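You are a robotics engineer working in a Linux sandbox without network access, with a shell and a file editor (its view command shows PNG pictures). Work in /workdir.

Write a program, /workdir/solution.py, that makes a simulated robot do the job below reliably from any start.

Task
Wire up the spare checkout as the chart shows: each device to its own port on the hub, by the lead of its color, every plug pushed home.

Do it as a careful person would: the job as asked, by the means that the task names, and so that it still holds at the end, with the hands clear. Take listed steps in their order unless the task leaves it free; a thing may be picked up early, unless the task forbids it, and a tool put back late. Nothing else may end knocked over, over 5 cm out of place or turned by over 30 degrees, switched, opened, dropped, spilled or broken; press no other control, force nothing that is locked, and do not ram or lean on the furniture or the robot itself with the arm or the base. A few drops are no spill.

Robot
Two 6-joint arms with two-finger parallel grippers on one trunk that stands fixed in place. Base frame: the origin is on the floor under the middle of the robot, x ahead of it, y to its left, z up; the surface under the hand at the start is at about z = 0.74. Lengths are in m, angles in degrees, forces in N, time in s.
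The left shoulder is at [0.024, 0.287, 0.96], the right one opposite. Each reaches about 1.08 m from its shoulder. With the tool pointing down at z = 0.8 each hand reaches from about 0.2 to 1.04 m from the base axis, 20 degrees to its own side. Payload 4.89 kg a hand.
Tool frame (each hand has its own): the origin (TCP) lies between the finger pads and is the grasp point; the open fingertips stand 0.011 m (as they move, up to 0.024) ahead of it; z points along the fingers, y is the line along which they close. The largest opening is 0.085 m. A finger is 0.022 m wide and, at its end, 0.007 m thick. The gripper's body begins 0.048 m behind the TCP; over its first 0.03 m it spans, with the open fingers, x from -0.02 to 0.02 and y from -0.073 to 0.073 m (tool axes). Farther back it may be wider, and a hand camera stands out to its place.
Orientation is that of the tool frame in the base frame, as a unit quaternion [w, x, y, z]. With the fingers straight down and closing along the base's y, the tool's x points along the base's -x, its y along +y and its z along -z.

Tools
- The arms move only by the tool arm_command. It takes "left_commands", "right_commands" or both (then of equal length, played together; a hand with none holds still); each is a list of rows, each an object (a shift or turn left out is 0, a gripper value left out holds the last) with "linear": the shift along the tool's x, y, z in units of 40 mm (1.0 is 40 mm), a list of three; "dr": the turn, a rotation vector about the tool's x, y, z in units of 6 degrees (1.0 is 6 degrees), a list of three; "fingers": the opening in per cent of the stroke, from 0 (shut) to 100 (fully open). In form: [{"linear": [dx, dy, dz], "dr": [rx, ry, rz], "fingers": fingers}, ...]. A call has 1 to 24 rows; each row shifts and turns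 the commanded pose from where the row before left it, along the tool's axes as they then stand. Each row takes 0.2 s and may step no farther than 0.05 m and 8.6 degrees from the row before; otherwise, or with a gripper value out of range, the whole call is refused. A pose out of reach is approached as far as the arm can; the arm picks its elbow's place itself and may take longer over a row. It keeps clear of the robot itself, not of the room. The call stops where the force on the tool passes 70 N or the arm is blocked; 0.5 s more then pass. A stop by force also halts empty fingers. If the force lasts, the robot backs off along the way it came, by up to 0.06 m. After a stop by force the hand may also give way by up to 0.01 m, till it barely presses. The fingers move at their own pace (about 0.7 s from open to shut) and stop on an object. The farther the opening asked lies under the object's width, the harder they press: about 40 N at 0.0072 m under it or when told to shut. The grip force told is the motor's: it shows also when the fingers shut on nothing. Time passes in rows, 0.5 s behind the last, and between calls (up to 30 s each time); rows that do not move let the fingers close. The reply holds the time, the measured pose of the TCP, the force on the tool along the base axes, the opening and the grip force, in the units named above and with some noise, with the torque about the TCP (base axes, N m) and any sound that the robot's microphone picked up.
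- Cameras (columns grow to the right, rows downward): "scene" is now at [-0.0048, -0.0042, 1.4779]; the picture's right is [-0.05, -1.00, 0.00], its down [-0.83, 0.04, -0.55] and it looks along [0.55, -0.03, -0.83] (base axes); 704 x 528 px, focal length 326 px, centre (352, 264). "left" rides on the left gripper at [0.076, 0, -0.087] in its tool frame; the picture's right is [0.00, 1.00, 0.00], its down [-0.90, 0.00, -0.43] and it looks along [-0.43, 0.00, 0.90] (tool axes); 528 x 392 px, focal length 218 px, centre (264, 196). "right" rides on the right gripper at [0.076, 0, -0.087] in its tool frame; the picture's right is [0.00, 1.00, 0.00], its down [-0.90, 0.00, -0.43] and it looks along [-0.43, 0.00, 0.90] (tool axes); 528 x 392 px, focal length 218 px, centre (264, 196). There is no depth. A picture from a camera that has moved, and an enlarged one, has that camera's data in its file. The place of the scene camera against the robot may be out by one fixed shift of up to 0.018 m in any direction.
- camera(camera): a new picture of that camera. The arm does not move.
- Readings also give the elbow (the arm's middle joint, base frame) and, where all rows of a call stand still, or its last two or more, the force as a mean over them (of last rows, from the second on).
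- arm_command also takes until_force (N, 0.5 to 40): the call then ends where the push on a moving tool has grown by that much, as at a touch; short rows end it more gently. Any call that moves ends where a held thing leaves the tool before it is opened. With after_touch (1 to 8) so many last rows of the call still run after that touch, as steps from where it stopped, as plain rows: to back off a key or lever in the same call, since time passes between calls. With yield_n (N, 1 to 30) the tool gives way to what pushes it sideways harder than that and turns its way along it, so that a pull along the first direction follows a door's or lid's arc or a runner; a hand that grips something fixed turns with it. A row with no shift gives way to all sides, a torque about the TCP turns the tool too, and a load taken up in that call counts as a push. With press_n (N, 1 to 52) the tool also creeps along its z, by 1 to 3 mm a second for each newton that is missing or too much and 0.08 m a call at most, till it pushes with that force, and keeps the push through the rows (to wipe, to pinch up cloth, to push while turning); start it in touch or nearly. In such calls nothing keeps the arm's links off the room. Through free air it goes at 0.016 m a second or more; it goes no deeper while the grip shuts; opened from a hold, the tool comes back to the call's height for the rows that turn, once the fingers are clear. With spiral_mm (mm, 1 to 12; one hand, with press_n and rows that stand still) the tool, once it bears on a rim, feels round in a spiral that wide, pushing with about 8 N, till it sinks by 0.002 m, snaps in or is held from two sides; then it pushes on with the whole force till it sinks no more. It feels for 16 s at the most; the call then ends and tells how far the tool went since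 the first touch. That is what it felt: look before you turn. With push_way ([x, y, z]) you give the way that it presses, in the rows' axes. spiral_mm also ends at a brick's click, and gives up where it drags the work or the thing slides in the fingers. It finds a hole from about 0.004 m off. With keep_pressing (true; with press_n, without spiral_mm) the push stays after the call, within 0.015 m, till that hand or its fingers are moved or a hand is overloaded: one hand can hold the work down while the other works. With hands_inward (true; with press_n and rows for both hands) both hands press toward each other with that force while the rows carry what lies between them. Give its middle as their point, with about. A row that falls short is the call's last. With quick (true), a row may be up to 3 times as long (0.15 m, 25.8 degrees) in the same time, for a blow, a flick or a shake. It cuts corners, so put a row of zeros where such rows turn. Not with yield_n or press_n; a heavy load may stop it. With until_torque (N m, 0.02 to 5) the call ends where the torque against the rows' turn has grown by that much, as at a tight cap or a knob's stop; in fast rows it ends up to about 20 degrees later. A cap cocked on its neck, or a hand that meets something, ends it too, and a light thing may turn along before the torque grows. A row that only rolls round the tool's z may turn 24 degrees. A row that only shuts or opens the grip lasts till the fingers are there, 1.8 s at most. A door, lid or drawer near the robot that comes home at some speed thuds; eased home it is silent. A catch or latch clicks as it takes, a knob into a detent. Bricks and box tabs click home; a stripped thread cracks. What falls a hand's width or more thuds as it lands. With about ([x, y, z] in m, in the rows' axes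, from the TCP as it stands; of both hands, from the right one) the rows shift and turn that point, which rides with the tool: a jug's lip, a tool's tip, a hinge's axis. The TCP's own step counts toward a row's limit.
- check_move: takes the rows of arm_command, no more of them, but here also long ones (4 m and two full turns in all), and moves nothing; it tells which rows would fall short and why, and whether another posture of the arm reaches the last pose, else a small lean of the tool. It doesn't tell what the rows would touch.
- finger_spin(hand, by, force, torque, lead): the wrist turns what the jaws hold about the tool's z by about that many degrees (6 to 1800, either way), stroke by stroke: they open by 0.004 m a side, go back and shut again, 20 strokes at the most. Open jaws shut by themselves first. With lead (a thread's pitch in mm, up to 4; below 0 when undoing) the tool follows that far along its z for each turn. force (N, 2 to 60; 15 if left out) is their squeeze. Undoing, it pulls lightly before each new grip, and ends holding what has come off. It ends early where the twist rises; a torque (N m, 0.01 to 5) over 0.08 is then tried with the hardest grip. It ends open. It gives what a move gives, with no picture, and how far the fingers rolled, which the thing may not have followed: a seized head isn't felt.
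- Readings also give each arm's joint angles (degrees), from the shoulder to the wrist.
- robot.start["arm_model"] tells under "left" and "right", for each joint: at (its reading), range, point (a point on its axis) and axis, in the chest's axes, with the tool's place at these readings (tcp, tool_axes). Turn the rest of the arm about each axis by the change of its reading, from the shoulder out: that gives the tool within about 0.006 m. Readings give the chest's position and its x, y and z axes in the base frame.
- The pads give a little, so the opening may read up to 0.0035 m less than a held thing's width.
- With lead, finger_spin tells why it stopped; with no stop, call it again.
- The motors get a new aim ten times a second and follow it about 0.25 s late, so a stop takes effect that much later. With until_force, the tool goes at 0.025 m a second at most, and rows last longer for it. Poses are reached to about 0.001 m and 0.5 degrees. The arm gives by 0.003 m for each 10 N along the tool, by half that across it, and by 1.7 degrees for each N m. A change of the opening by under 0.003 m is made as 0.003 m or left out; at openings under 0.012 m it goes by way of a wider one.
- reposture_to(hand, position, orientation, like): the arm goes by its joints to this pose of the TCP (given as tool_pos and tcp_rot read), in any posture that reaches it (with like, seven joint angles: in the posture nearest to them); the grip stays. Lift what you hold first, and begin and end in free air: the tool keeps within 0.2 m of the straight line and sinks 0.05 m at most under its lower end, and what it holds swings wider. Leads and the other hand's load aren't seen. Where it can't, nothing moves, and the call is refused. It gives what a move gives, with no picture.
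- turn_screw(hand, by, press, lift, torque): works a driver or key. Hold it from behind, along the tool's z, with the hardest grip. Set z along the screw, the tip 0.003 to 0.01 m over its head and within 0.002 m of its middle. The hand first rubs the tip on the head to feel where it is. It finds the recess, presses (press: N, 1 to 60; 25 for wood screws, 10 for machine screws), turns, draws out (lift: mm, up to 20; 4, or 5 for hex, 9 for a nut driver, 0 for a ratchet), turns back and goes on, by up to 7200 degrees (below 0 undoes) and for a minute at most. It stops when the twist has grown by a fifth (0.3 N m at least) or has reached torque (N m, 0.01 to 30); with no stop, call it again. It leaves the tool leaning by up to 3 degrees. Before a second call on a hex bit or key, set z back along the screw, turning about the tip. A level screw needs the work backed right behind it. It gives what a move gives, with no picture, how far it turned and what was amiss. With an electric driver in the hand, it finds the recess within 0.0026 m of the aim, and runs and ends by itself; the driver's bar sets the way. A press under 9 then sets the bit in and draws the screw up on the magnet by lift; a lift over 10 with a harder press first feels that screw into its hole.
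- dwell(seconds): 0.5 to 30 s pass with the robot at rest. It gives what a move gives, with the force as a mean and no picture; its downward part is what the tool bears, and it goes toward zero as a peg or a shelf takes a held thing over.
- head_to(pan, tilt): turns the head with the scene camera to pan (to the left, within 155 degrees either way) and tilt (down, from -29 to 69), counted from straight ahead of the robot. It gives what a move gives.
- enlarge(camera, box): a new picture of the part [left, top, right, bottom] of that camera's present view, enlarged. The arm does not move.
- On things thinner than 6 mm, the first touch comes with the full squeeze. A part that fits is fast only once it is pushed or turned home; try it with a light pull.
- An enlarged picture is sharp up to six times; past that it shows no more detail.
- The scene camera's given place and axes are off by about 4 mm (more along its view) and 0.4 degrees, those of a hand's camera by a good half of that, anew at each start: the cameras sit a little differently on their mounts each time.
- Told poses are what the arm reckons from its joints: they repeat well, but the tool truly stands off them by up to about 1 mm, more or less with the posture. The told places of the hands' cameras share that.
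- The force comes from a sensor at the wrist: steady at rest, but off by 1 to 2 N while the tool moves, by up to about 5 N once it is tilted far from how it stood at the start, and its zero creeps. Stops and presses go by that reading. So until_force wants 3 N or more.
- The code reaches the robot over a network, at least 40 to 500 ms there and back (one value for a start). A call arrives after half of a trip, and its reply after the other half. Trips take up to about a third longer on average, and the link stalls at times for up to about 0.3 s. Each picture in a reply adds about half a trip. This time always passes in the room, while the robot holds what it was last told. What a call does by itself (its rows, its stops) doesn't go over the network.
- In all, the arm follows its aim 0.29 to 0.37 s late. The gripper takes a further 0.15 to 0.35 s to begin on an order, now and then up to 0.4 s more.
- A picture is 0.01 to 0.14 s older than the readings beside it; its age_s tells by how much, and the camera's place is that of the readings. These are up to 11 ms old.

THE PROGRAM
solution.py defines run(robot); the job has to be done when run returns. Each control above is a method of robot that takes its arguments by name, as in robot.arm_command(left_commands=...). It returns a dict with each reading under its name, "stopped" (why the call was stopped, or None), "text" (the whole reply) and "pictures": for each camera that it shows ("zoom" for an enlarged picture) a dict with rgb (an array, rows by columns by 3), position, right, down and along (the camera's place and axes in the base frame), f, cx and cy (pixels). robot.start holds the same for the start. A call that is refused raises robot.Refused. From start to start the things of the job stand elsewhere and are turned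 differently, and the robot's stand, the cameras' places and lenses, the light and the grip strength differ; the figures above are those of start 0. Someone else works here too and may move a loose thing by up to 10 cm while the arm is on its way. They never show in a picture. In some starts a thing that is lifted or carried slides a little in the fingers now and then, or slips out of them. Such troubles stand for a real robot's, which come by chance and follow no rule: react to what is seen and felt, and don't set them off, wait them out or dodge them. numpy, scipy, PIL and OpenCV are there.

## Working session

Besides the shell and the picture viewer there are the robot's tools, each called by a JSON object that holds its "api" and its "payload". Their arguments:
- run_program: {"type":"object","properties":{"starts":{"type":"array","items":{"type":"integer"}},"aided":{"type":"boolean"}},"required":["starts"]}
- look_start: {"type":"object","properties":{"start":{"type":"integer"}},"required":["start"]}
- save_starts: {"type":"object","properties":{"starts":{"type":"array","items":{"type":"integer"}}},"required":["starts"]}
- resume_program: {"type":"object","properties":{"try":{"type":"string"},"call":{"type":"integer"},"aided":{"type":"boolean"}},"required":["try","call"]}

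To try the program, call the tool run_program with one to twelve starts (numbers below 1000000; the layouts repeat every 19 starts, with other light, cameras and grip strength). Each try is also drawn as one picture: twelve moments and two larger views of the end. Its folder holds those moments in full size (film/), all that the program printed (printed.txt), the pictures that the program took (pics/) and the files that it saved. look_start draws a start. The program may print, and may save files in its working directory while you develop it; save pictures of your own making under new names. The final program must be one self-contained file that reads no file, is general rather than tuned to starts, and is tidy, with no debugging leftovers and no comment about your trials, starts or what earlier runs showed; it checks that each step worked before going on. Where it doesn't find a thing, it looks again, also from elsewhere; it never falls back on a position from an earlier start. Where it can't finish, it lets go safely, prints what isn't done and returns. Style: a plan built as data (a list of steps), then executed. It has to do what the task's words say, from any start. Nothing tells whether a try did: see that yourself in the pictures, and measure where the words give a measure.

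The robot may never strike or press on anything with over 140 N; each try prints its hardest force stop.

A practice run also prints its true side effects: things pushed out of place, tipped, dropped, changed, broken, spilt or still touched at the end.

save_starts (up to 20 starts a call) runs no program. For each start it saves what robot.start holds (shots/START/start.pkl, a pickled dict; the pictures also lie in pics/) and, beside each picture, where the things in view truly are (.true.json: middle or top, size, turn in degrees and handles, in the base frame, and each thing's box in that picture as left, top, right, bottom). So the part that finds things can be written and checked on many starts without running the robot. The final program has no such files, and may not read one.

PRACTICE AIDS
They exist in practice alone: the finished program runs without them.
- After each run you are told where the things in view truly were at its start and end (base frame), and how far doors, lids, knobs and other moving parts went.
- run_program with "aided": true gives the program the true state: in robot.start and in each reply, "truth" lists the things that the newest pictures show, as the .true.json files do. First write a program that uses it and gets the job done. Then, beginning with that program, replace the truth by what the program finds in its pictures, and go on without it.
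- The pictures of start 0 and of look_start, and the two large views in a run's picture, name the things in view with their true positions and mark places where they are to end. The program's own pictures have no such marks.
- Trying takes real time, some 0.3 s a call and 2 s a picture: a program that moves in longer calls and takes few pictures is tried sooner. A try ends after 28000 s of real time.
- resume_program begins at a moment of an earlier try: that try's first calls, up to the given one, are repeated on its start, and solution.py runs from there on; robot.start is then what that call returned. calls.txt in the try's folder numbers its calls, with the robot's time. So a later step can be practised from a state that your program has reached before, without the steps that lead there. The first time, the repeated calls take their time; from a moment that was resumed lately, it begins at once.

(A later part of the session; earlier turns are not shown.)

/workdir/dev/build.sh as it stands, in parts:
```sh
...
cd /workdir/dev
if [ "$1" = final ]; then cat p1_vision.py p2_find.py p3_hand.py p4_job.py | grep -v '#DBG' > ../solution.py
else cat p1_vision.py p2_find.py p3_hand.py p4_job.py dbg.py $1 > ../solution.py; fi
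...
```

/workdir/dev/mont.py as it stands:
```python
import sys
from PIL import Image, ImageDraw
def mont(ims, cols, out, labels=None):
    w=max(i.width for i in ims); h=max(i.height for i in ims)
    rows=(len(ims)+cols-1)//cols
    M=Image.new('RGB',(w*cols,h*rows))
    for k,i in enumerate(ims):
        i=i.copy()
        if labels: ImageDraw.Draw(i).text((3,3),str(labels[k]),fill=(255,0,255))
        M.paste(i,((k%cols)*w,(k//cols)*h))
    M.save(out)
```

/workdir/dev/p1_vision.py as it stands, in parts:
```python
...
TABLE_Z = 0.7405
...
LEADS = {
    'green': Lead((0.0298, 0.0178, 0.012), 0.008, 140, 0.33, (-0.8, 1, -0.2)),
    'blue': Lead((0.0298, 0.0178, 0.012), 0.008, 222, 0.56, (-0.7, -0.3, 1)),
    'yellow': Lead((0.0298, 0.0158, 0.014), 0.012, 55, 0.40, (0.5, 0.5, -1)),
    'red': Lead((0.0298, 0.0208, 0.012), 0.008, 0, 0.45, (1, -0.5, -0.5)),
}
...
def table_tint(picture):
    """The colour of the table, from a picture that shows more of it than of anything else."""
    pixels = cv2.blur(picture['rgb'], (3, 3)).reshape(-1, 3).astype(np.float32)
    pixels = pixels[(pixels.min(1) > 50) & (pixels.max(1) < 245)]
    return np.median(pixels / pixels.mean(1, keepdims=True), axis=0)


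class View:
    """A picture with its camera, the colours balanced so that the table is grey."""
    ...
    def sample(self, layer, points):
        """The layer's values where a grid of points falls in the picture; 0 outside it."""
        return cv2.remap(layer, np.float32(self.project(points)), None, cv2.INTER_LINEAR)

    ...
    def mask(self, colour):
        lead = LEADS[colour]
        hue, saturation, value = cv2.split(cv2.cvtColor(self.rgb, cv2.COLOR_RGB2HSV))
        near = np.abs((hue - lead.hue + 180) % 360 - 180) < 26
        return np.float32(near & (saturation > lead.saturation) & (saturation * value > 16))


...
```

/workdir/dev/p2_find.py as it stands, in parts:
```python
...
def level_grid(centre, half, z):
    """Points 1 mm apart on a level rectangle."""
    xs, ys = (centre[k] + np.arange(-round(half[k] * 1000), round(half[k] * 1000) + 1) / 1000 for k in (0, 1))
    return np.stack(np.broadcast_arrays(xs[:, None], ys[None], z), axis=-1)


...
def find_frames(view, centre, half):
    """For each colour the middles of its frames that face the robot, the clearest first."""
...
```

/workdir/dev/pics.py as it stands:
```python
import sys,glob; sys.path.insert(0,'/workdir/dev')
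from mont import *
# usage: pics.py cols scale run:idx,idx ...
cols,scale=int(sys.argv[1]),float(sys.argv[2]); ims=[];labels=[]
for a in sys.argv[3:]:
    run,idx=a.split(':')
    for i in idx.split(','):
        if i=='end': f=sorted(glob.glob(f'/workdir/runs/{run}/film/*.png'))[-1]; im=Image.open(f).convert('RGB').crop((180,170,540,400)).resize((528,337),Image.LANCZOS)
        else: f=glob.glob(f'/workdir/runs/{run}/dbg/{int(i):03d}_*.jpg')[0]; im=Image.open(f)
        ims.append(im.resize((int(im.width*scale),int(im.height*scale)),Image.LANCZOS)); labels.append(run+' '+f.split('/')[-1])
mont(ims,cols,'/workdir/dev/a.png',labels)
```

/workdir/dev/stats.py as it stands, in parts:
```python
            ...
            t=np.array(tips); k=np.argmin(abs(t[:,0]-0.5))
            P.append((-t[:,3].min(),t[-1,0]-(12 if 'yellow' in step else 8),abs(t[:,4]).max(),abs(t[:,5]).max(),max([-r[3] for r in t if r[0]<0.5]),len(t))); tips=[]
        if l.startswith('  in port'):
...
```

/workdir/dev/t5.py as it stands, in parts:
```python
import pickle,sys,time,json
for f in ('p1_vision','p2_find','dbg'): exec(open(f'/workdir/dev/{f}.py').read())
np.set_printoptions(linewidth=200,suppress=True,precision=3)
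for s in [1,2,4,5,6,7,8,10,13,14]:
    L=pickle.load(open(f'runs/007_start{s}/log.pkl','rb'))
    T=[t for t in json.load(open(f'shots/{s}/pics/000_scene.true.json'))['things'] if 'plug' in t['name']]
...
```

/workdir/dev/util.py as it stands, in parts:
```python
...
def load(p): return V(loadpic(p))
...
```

```bash
cd /workdir; sed -i 's/max(\[-r\[3\] for r in t if r\[0\]<0.5\])/max([0]+[-r[3] for r in t if r[0]<0.5])/' dev/stats.py; python dev/stats.py 009 008 | tail -n +11; grep -B8 -A3 'ease \[5.78' runs/009*/dbg.txt | cut -c1-130;  awk '/STEP connect the red port of the hub/{c++} c==1' runs/009_start10/dbg.txt | head -45 | cut -c1-130;  awk '/STEP connect the red port of the hub/{c++} c==2' runs/009_start10/dbg.txt | head -30 | cut -c1-130
```

```text
009_start7 check the the blue port of the device [-1.40 0.08 0.65 0.15 -0.09 0.11] 0.9808 <65>
009_start7 check the the blue port of the hub [-1.56 0.17 0.56 -0.07 -1.73 0.11] 0.9717 <67>
009_start7 connect t the blue port of the device [-1.15 0.05 0.65 0.26 -0.14 0.11] 0.9808 <72>
009_start7 connect t the blue port of the hub [-1.43 -0.01 0.41 -0.10 -1.95 0.05] 0.981 <73>
009_start7 check the the blue port of the hub [-1.81 0.06 0.49 -0.26 -1.69 -0.04] 0.981 <79>
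009_start8 connect t the blue port of the hub [0.03 -1.20 0.63 -0.34 1.82 4.38] 0.9338 <39>
009_start8 check the the blue port of the hub [-1.04 -1.54 0.51 0.52 -1.42 4.69] 0.7714 <63>
009_start8 check the the yellow port of the hub [-1.05 0.87 0.02 -0.19 -1.11 -2.38] 0.86 <64>
after push 94
  mean [0.01 0.07 0.13 0.03 0.12 0.16 0.94] 
  min  [-1.43 -1.36 -0.48 -0.54 -1.95 -0.32  0.83] 
  max  [0.93 0.75 0.77 0.46 1.82 4.38 0.99]
check 112
  mean [-0.49  0.12  0.36  0.06 -0.14  0.2   0.97] 
  min  [-1.81 -1.54 -0.21 -0.33 -1.73 -2.38  0.77] 
  max  [0.56 0.87 0.8  0.52 0.71 4.69 1.  ]
push: max, last depth, side, up, early, steps 90
  mean [18.96 -0.11  1.76  2.87  3.18 14.12] 
  min  [10.2  -1.59  0.7   1.3   0.   12.  ] 
  max  [59.    3.7   3.35  6.2  10.3  20.  ]
in hand 205
  mean [-0.29 -0.1   0.45  0.02 -0.03  0.02  0.64] 
  min  [-1.86 -1.27 -1.52 -0.96 -6.66 -0.74  0.51] 
  max  [4.46 1.33 2.12 1.61 5.1  0.83 0.7 ]
runs/009_start4/dbg.txt-    tip [3.88 -0.29 0.29] [-15.60 0.89 0.40]
runs/009_start4/dbg.txt-    tip [3.95 -0.34 0.22] [-20.91 -1.58 2.10]
runs/009_start4/dbg.txt-    tip [3.91 -0.34 0.27] [-23.71 -1.26 2.60]
runs/009_start4/dbg.txt-    tip [6.51 -0.56 0.17] [-21.70 0.52 1.80]
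runs/009_start4/dbg.txt-    heard snap [-21.70 0.52 1.80]
runs/009_start4/dbg.txt-    tip [8.54 -0.37 0.14] [-20.51 -1.78 2.20]
runs/009_start4/dbg.txt-    tip [8.60 -0.37 0.18] [-23.01 -1.47 -0.00]
runs/009_start4/dbg.txt-    ease [-29.50 0.07 1.30] [527.9 -403.1 793.6 | 179.5 13.6 179.9]
runs/009_start4/dbg.txt:    ease [5.78 -2.93 -21.60] [527.7 -403.0 793.5 | 179.6 14.2 179.8]
runs/009_start4/dbg.txt-  in port the red port of the device [0.93 -0.12 0.30 -0.10 1.17 0.06] 0.92 <15>
runs/009_start4/dbg.txt-STEP connect the yellow port of the device 1
runs/009_start4/dbg.txt-  loose yellow (([487.3 -241.1 747.5 | 0.0 0.0 15.0] 0.9738) ([464.3 -140.1 747.5 | 0.0 0.0 15.0] 0.9528))
STEP connect the red port of the hub 1
  loose red (([597.3 -300.6 746.5 | 0.0 0.0 7.5] 0.959) ([576.3 -198.6 746.5 | 0.0 0.0 7.5] 0.9234))
 <16>
examine red [574.4 -197.4 745.6 | -0.1 0.2 11.1] 1 <17>
  down [0.06 0.18 0.43 0.07 -0.07 0.01] [0.60 0.70 0.10]
  shut 0.0208 [0.50 0.40 0.70]
  in hand [-0.72 -0.76 1.23 -0.12 0.74 -0.35] 0.6474 <18>
  in hand [-0.18 0.03 0.22 0.01 -0.73 0.14] 0.6743 <19>
    tip [-5.03 -0.42 0.20] [0.00 0.00 0.00]
    tip [-3.63 0.47 0.10] [0.30 -0.50 -0.10]
    tip [-1.43 0.16 0.20] [0.30 -0.30 0.00]
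    tip [-0.73 0.15 0.30] [-1.00 0.41 1.00]
    tip [0.07 0.15 0.20] [-4.10 0.13 2.60]
    tip [0.69 -0.20 0.19] [-4.40 0.63 0.90]
    tip [1.45 -0.11 0.33] [-7.00 0.65 1.20]
    tip [2.41 0.04 0.18] [-10.11 -1.33 1.90]
    tip [2.37 0.14 0.12] [-12.71 -1.62 2.40]
    tip [4.03 0.13 0.36] [-13.01 -1.11 1.90]
    heard snap [-13.01 -1.11 1.90]
    tip [6.61 0.06 0.17] [-8.09 0.95 1.30]
    tip [6.69 0.06 0.10] [-13.79 1.49 0.70]
    ease [-17.21 -1.29 1.50] [626.4 -89.1 792.9 | 179.9 13.7 -179.3]
    ease [-5.80 0.74 0.50] [626.2 -89.2 792.7 | 179.7 14.3 -179.3]
  in port the red port of the hub [-0.55 -0.03 0.11 0.46 0.40 0.54] 0.9613 <20>
STEP connect the red port of the device 1
  loose red (([599.3 -297.6 746.5 | 0.0 0.0 -30.0] 0.9425))
 <21>
examine red [597.3 -295.3 745.8 | -0.3 -0.2 -28.9] 1 <22>
  down [-0.08 0.51 0.19 0.25 -0.04 0.11] [0.80 1.30 0.90]
  shut 0.0208 [0.80 1.10 0.80]
  in hand [-0.69 -0.24 0.64 0.11 0.58 -0.24] 0.6724 <23>
  in hand [-0.24 -0.01 0.27 0.06 -0.04 -0.37] 0.6782 <24>
    tip [-4.85 0.03 0.32] [0.00 0.00 0.00]
    tip [-3.85 -0.37 0.32] [0.10 -0.10 -0.10]
    tip [-1.85 0.72 0.32] [-0.10 -0.50 -0.50]
    tip [-0.95 0.22 0.12] [-0.20 -0.40 -0.60]
    tip [-0.09 0.12 -0.14] [-4.40 0.01 0.60]
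    tip [0.27 0.12 -0.19] [-5.90 0.41 1.10]
    tip [1.59 0.26 -0.21] [-8.10 0.72 1.20]
    tip [1.65 0.22 -0.16] [-12.10 -1.37 2.20]
    tip [1.80 0.22 -0.12] [-14.80 -1.66 2.80]
    tip [3.26 -0.04 -0.18] [-16.00 -0.86 2.50]
    tip [3.26 0.01 -0.08] [-17.50 1.14 2.90]
    tip [3.36 -0.04 -0.15] [-23.40 -0.64 2.00]
    tip [3.41 -0.14 -0.11] [-26.10 -0.84 2.60]
STEP connect the red port of the hub 1
  in port the red port of the hub [-1.13 -1.36 0.07 0.11 -0.42 3.87] 0.9292 <60>
STEP check the green port of the device 1
  in port the green port of the device [-0.59 0.10 0.50 0.29 -0.23 0.25] 0.9712 <61>
STEP check the blue port of the device 1
  in port the blue port of the device [-0.80 -0.04 0.51 0.45 -0.03 0.14] 0.9709 <62>
STEP check the green port of the hub 1
  in port the green port of the hub [-0.00 -0.19 0.46 -0.06 0.71 0.07] 0.9806 <63>
STEP check the blue port of the hub 1
  in port the blue port of the hub [-1.16 0.19 0.56 0.17 -0.57 0.09] 1 <64>
STEP check the yellow port of the hub 1
  in port the yellow port of the hub [-0.24 0.00 0.47 -0.15 -0.42 0.30] 0.9706 <65>
STEP check the red port of the hub 1
  in port the red port of the hub [-1.13 -1.19 0.04 0.16 -0.55 3.85] 0.9279 <66>
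STEP check the yellow port of the device 1
  in port the yellow port of the device [-0.31 0.06 0.21 -0.21 -0.38 0.15] 0.9706 <67>
STEP check the red port of the device 1
  in port the red port of the device [-0.16 0.37 0.25 0.51 -0.02 -0.05] 0.9732 <68>
STEP park left 1
STEP park right 1
```

```bash
cd /workdir; for s in 5 8 10; do grep -E 'STEP connect|overview|^ <' runs/009_start$s/dbg.txt | sed 's/STEP connect the //; s/port of the //' | tr '\n' ' '; echo; done; python dev/pics.py 4 0.9 009_start8:21,26,29,35,40,45,63,64 009_start10:21,26,31,57
```

```text
green device 1  <11> blue device 1  <17> yellow hub 1  <23> green hub 1  <25> blue hub 1  <30> red hub 1  <35> red device 1  <41> yellow device 1  <46> yellow hub 2  <51> 
red hub 1  <11> red device 1  <16> yellow device 1  <21> yellow hub 1  <26> yellow hub 2  <29> blue hub 1  <34> green hub 1  <40> blue device 1  <46> green device 1  <54> 
yellow hub 1  <11> red hub 1  <16> red device 1  <21> yellow device 1  <26> green device 1  <31> blue device 1  <37> blue hub 1  <42> green hub 1  <47> red hub 1 
```

View /workdir/dev/a.png

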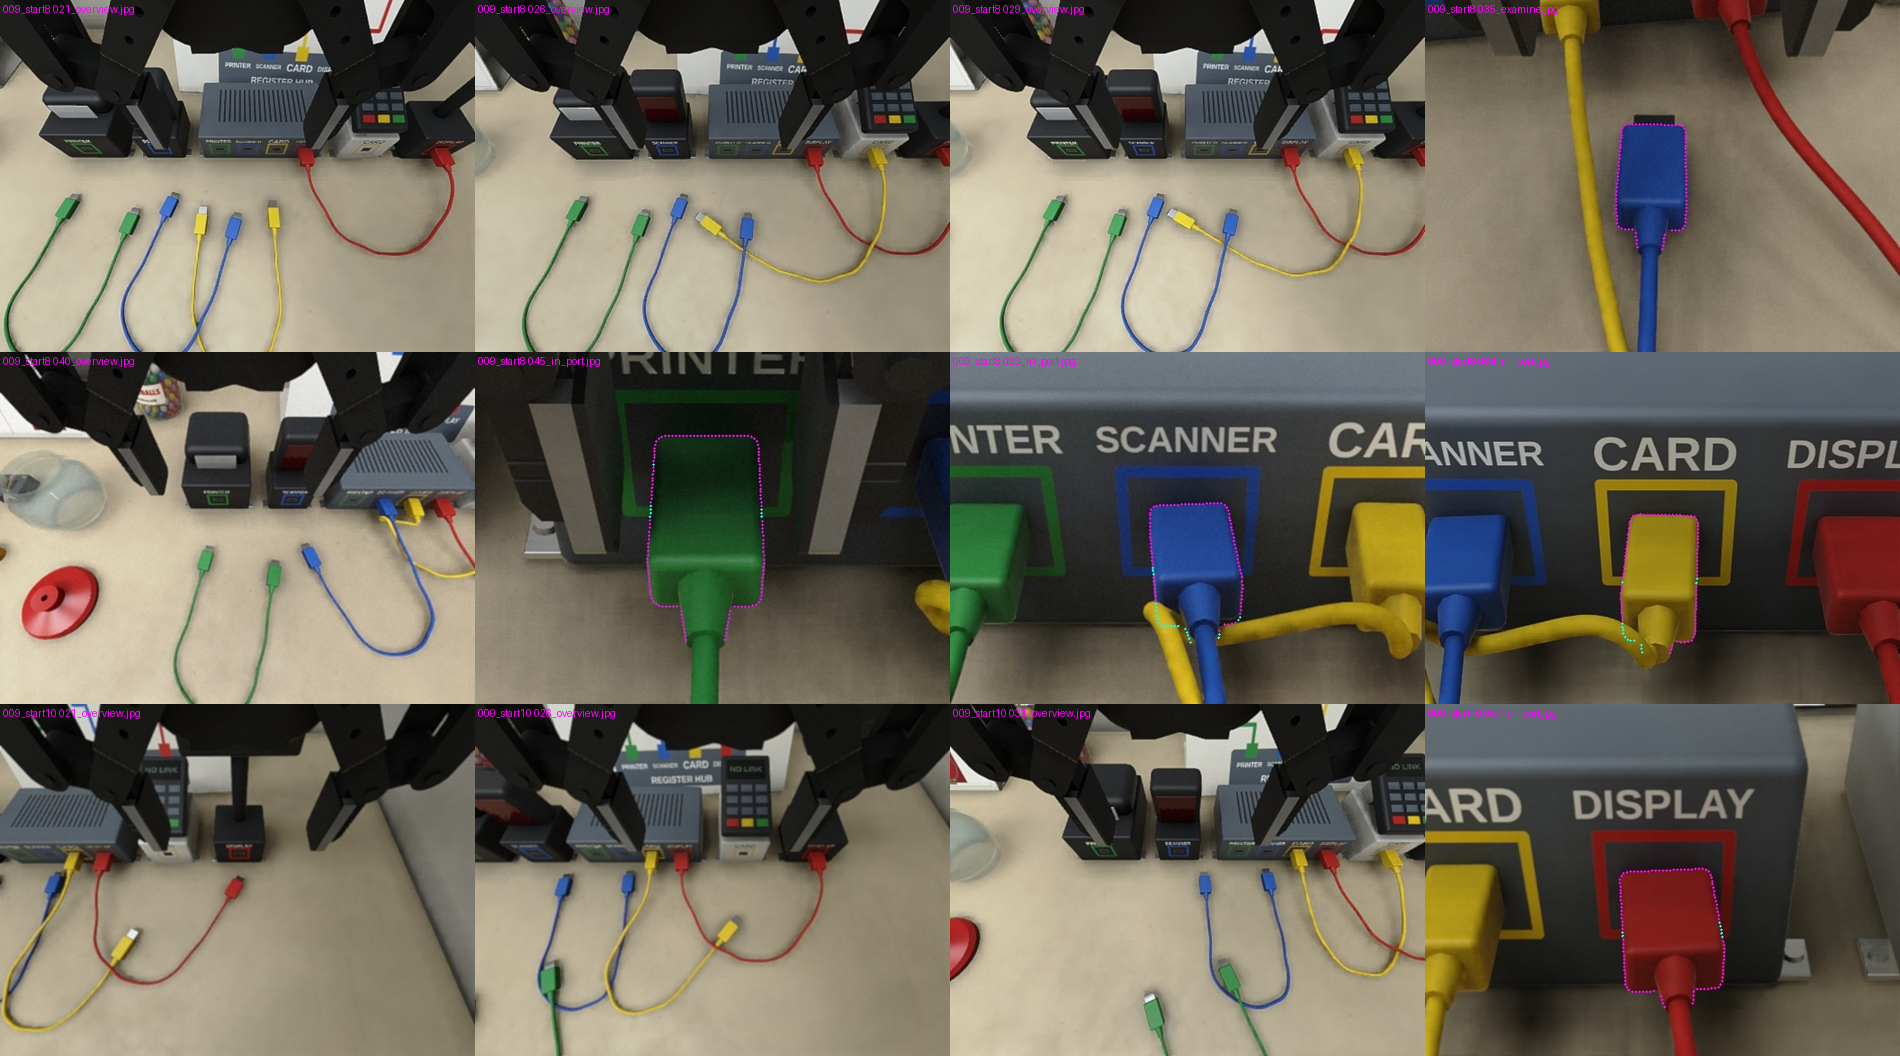

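```bash
cd /workdir; awk '/STEP connect the blue port of the hub/{c++} c==1' runs/009_start8/dbg.txt | head -34 | cut -c1-130; awk '/STEP connect the yellow port of the hub/{c++} c==1' runs/009_start5/dbg.txt | head -16 | cut -c1-190; python dev/pics.py 4 0.9 009_start8:34,36,37,38 009_start5:17,18,23,24,30,31,32,51
```

```text
STEP connect the blue port of the hub 1
  loose blue (([531.5 -111.8 746.5 | 0.0 0.0 -7.5] 0.9072) ([512.5 72.2 746.5 | 0.0 0.0 15.0] 0.8941))
 <34>
examine blue [529.6 -110.0 747.7 | 0.5 6.7 -8.4] 1 <35>
  down [0.84 -0.25 0.91 0.01 0.36 0.31] [-0.20 0.90 0.60]
  shut 0.018 [0.80 2.90 0.20]
  in hand [4.34 -0.01 -0.48 0.04 -6.51 -0.74] 0.5389 <36>
  in hand [4.46 -0.01 -0.58 0.04 -6.66 -0.72] 0.5503 <37>
  in hand [0.87 -0.17 -0.57 0.35 -0.98 0.36] 0.5385 <38>
    tip [-4.94 1.08 -0.34] [0.00 0.00 0.00]
    tip [-3.57 0.60 -0.10] [0.40 0.10 0.10]
    tip [-2.21 0.25 0.04] [-0.00 0.80 -0.00]
    tip [-1.51 -0.14 0.04] [-0.21 1.10 0.40]
    tip [0.15 -0.44 -0.02] [-1.40 -0.91 0.50]
    tip [1.45 -0.63 -0.22] [-2.89 -1.11 -0.40]
    tip [1.61 -0.57 -0.38] [-5.80 0.07 1.30]
    tip [2.76 -0.26 -0.45] [-7.50 0.56 1.60]
    tip [3.18 -0.22 -0.37] [-9.51 1.55 1.90]
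    tip [3.53 -0.12 -0.33] [-13.31 1.93 1.40]
    tip [4.69 -0.11 -0.39] [-14.81 1.43 1.40]
    tip [4.85 -0.16 -0.45] [-16.90 -0.28 1.90]
    tip [5.21 -0.01 -0.51] [-19.70 0.10 1.90]
    tip [5.46 -0.01 -0.48] [-22.70 0.79 3.00]
    tip [7.58 -0.04 -1.00] [-20.40 -0.00 0.40]
    tip [7.63 0.00 -0.96] [-24.61 1.08 1.50]
    tip [7.79 -0.10 -1.02] [-33.69 -2.27 -6.20]
    heard snap [-33.69 -2.27 -6.20]
    tip [9.64 -0.09 -1.26] [-27.11 1.16 2.30]
    tip [9.59 -0.09 -1.32] [-33.30 0.63 3.60]
    ease [-36.21 1.62 3.90] [577.2 -46.1 792.8 | -179.5 5.0 -179.9]
    ease [-13.99 -1.77 -0.90] [577.0 -46.0 792.5 | -179.3 5.7 -179.9]
    ease [-5.49 -1.63 -2.30] [576.8 -45.9 792.3 | -179.2 6.1 -179.8]
  in port the blue port of the hub [0.03 -1.20 0.63 -0.34 1.82 4.38] 0.9338 <39>
STEP connect the green port of the hub 1
STEP connect the yellow port of the hub 1
  loose yellow (([453.5 -60.9 747.5 | 0.0 0.0 -60.0] 0.9589) ([507.5 33.1 747.5 | 0.0 0.0 -67.5] 0.9457))
 <23>
examine yellow [508.3 31.7 747.2 | -0.8 0.1 -70.2] 1 <24>
  stopped: stopped in row 7 (right hand): the force on the tool changed by as much as was asked; the commanded pose now l [506.5 37.5 777.0 | 179.7 15.0 109.6] [-1.60 -0.80 1.50]
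  down [-2.62 0.30 -10.64 -0.19 0.04 0.14] [-0.10 0.10 0.90]
TROUBLE something lies in the way of the fingers at the yellow plug
STEP connect the green port of the hub 1
  loose green (([459.5 64.1 746.5 | 0.0 0.0 -37.5] 0.9584))
 <25>
examine green [458.4 65.3 745.2 | -0.1 0.4 -37.4] 1 <26>
  down [0.36 0.10 0.33 -0.13 0.21 0.03] [-0.90 0.10 0.00]
  shut 0.018 [-0.60 -0.30 0.10]
  in hand [-0.90 -0.28 1.07 0.01 0.33 -0.26] 0.6235 <27>
  in hand [-0.38 0.12 0.10 -0.01 -0.12 0.07] 0.6358 <28>
    tip [-5.03 -0.24 -0.13] [0.00 0.00 0.00]
```

View /workdir/dev/a.png

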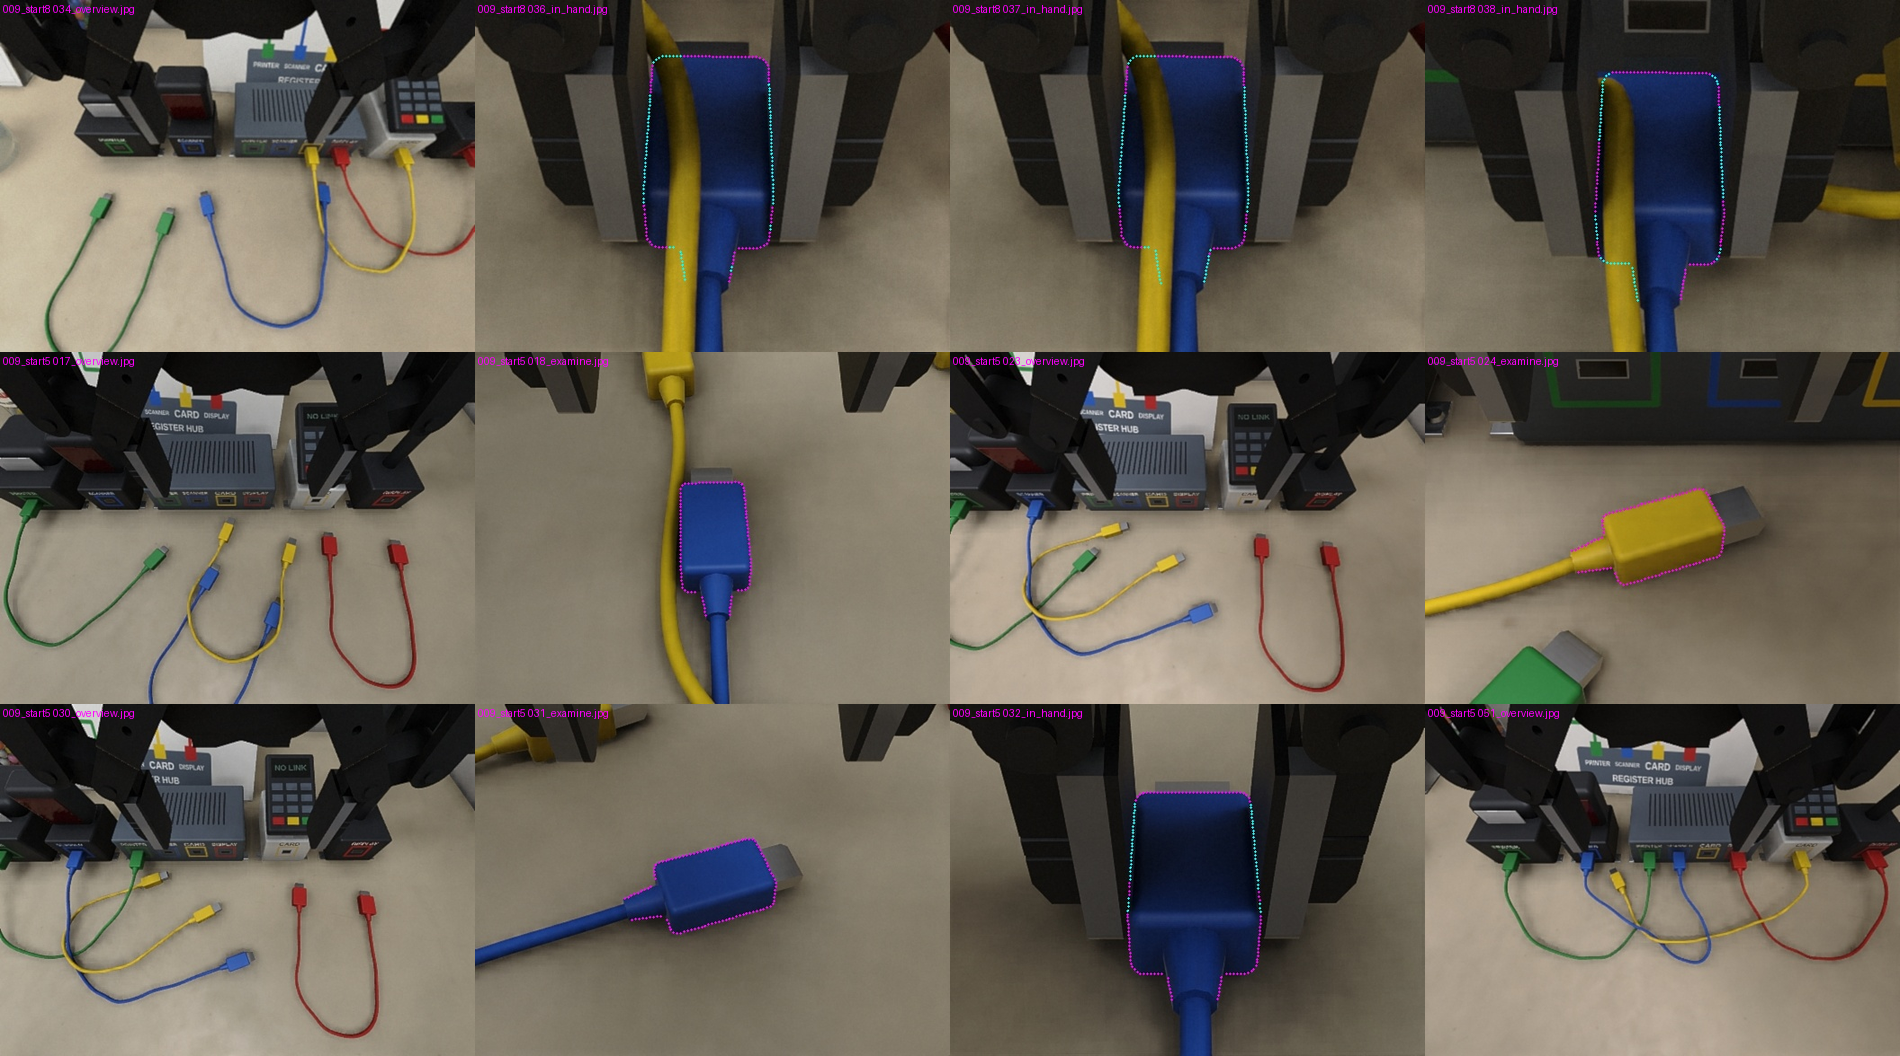

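```bash
cd /workdir; cat > dev/t6.py <<'E'
import pickle,sys,time,json
for f in ('p1_vision','p2_find','dbg'): exec(open(f'/workdir/dev/{f}.py').read())
from mont import *
def cuts(top, below):
    pieces, count = ndimage.label(below, np.ones((3, 3)))
    highest = ndimage.maximum_filter(pieces, 15)
    lowest = ndimage.minimum_filter(np.where(pieces, pieces, count + 1), 15)
    return int(np.sum(top & (highest > lowest)))
ims=[]
for s in [1,2,4,5,6,7,8,10,13,14]:
    L=pickle.load(open(f'runs/007_start{s}/log.pkl','rb'))
    t=table_tint(L[1]['pic']); v=View(L[1]['pic'],t)
    F=find_frames(v,(.6,-.05),(.25,.5)); face=np.median([p[0] for c in F for p in F[c][:2]])
    g=level_grid((face-.17,-.05),(.15,.42),TABLE_Z+.004)
    print('start',s)
    for i in (1,2,3,4,6):
        v=View(L[i]['pic'],table_tint(L[i if i<4 else i+1]['pic']))
        M={c:v.sample(v.mask(c),g)>.5 for c in LEADS}
        print('   ',L[i]['tag'],{f'{a[0]}>{b[0]}':n for a,b in itertools.permutations(LEADS,2) if (n:=cuts(M[a],M[b]))})
        if i==1:
            im=np.uint8(np.clip(v.sample(v.rgb,g),0,255)); 
            for c,k in zip(LEADS,[(0,255,0),(0,0,255),(255,255,0),(255,0,0)]): im[M[c]]=k
            ims.append(Image.fromarray(im[::-1,::-1]))
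mont(ims,2,'dev/a.png')
E
python dev/t6.py
```

```text
start 1
    wide {'g>b': 51}
    zl {'g>b': 71}
    zr {}
    over {'g>b': 47, 'b>g': 33}
    over {}
start 2
    wide {}
    zl {}
    zr {}
    over {'g>b': 34}
    over {}
start 4
    wide {'g>b': 46, 'r>y': 47}
    zl {'g>b': 64}
    zr {'g>b': 62, 'r>y': 59}
    over {'g>b': 39}
    over {'g>b': 57, 'r>y': 45}
start 5
    wide {'b>y': 35}
    zl {'b>y': 5, 'y>b': 25}
    zr {'b>y': 1, 'y>b': 23}
    over {'y>b': 47}
    over {'b>y': 43, 'y>b': 45}
start 6
    wide {}
    zl {'y>b': 30}
    zr {'y>b': 24}
    over {'y>b': 37}
    over {'y>b': 20}
start 7
    wide {}
    zl {}
    zr {}
    over {}
    over {}
start 8
    wide {}
    zl {'b>y': 26}
    zr {'b>y': 26}
    over {'b>y': 10}
    over {'b>y': 17}
start 10
    wide {'g>b': 42}
    zl {'g>b': 58}
    zr {'g>b': 53}
    over {'g>b': 31}
    over {'g>b': 5}
start 13
    wide {'y>b': 18}
    zl {'y>b': 52}
    zr {'y>b': 48}
    over {'y>b': 48}
    over {'y>b': 50}
start 14
    wide {'b>g': 13}
    zl {'b>g': 30}
    zr {}
    over {'b>g': 14}
    over {}
```

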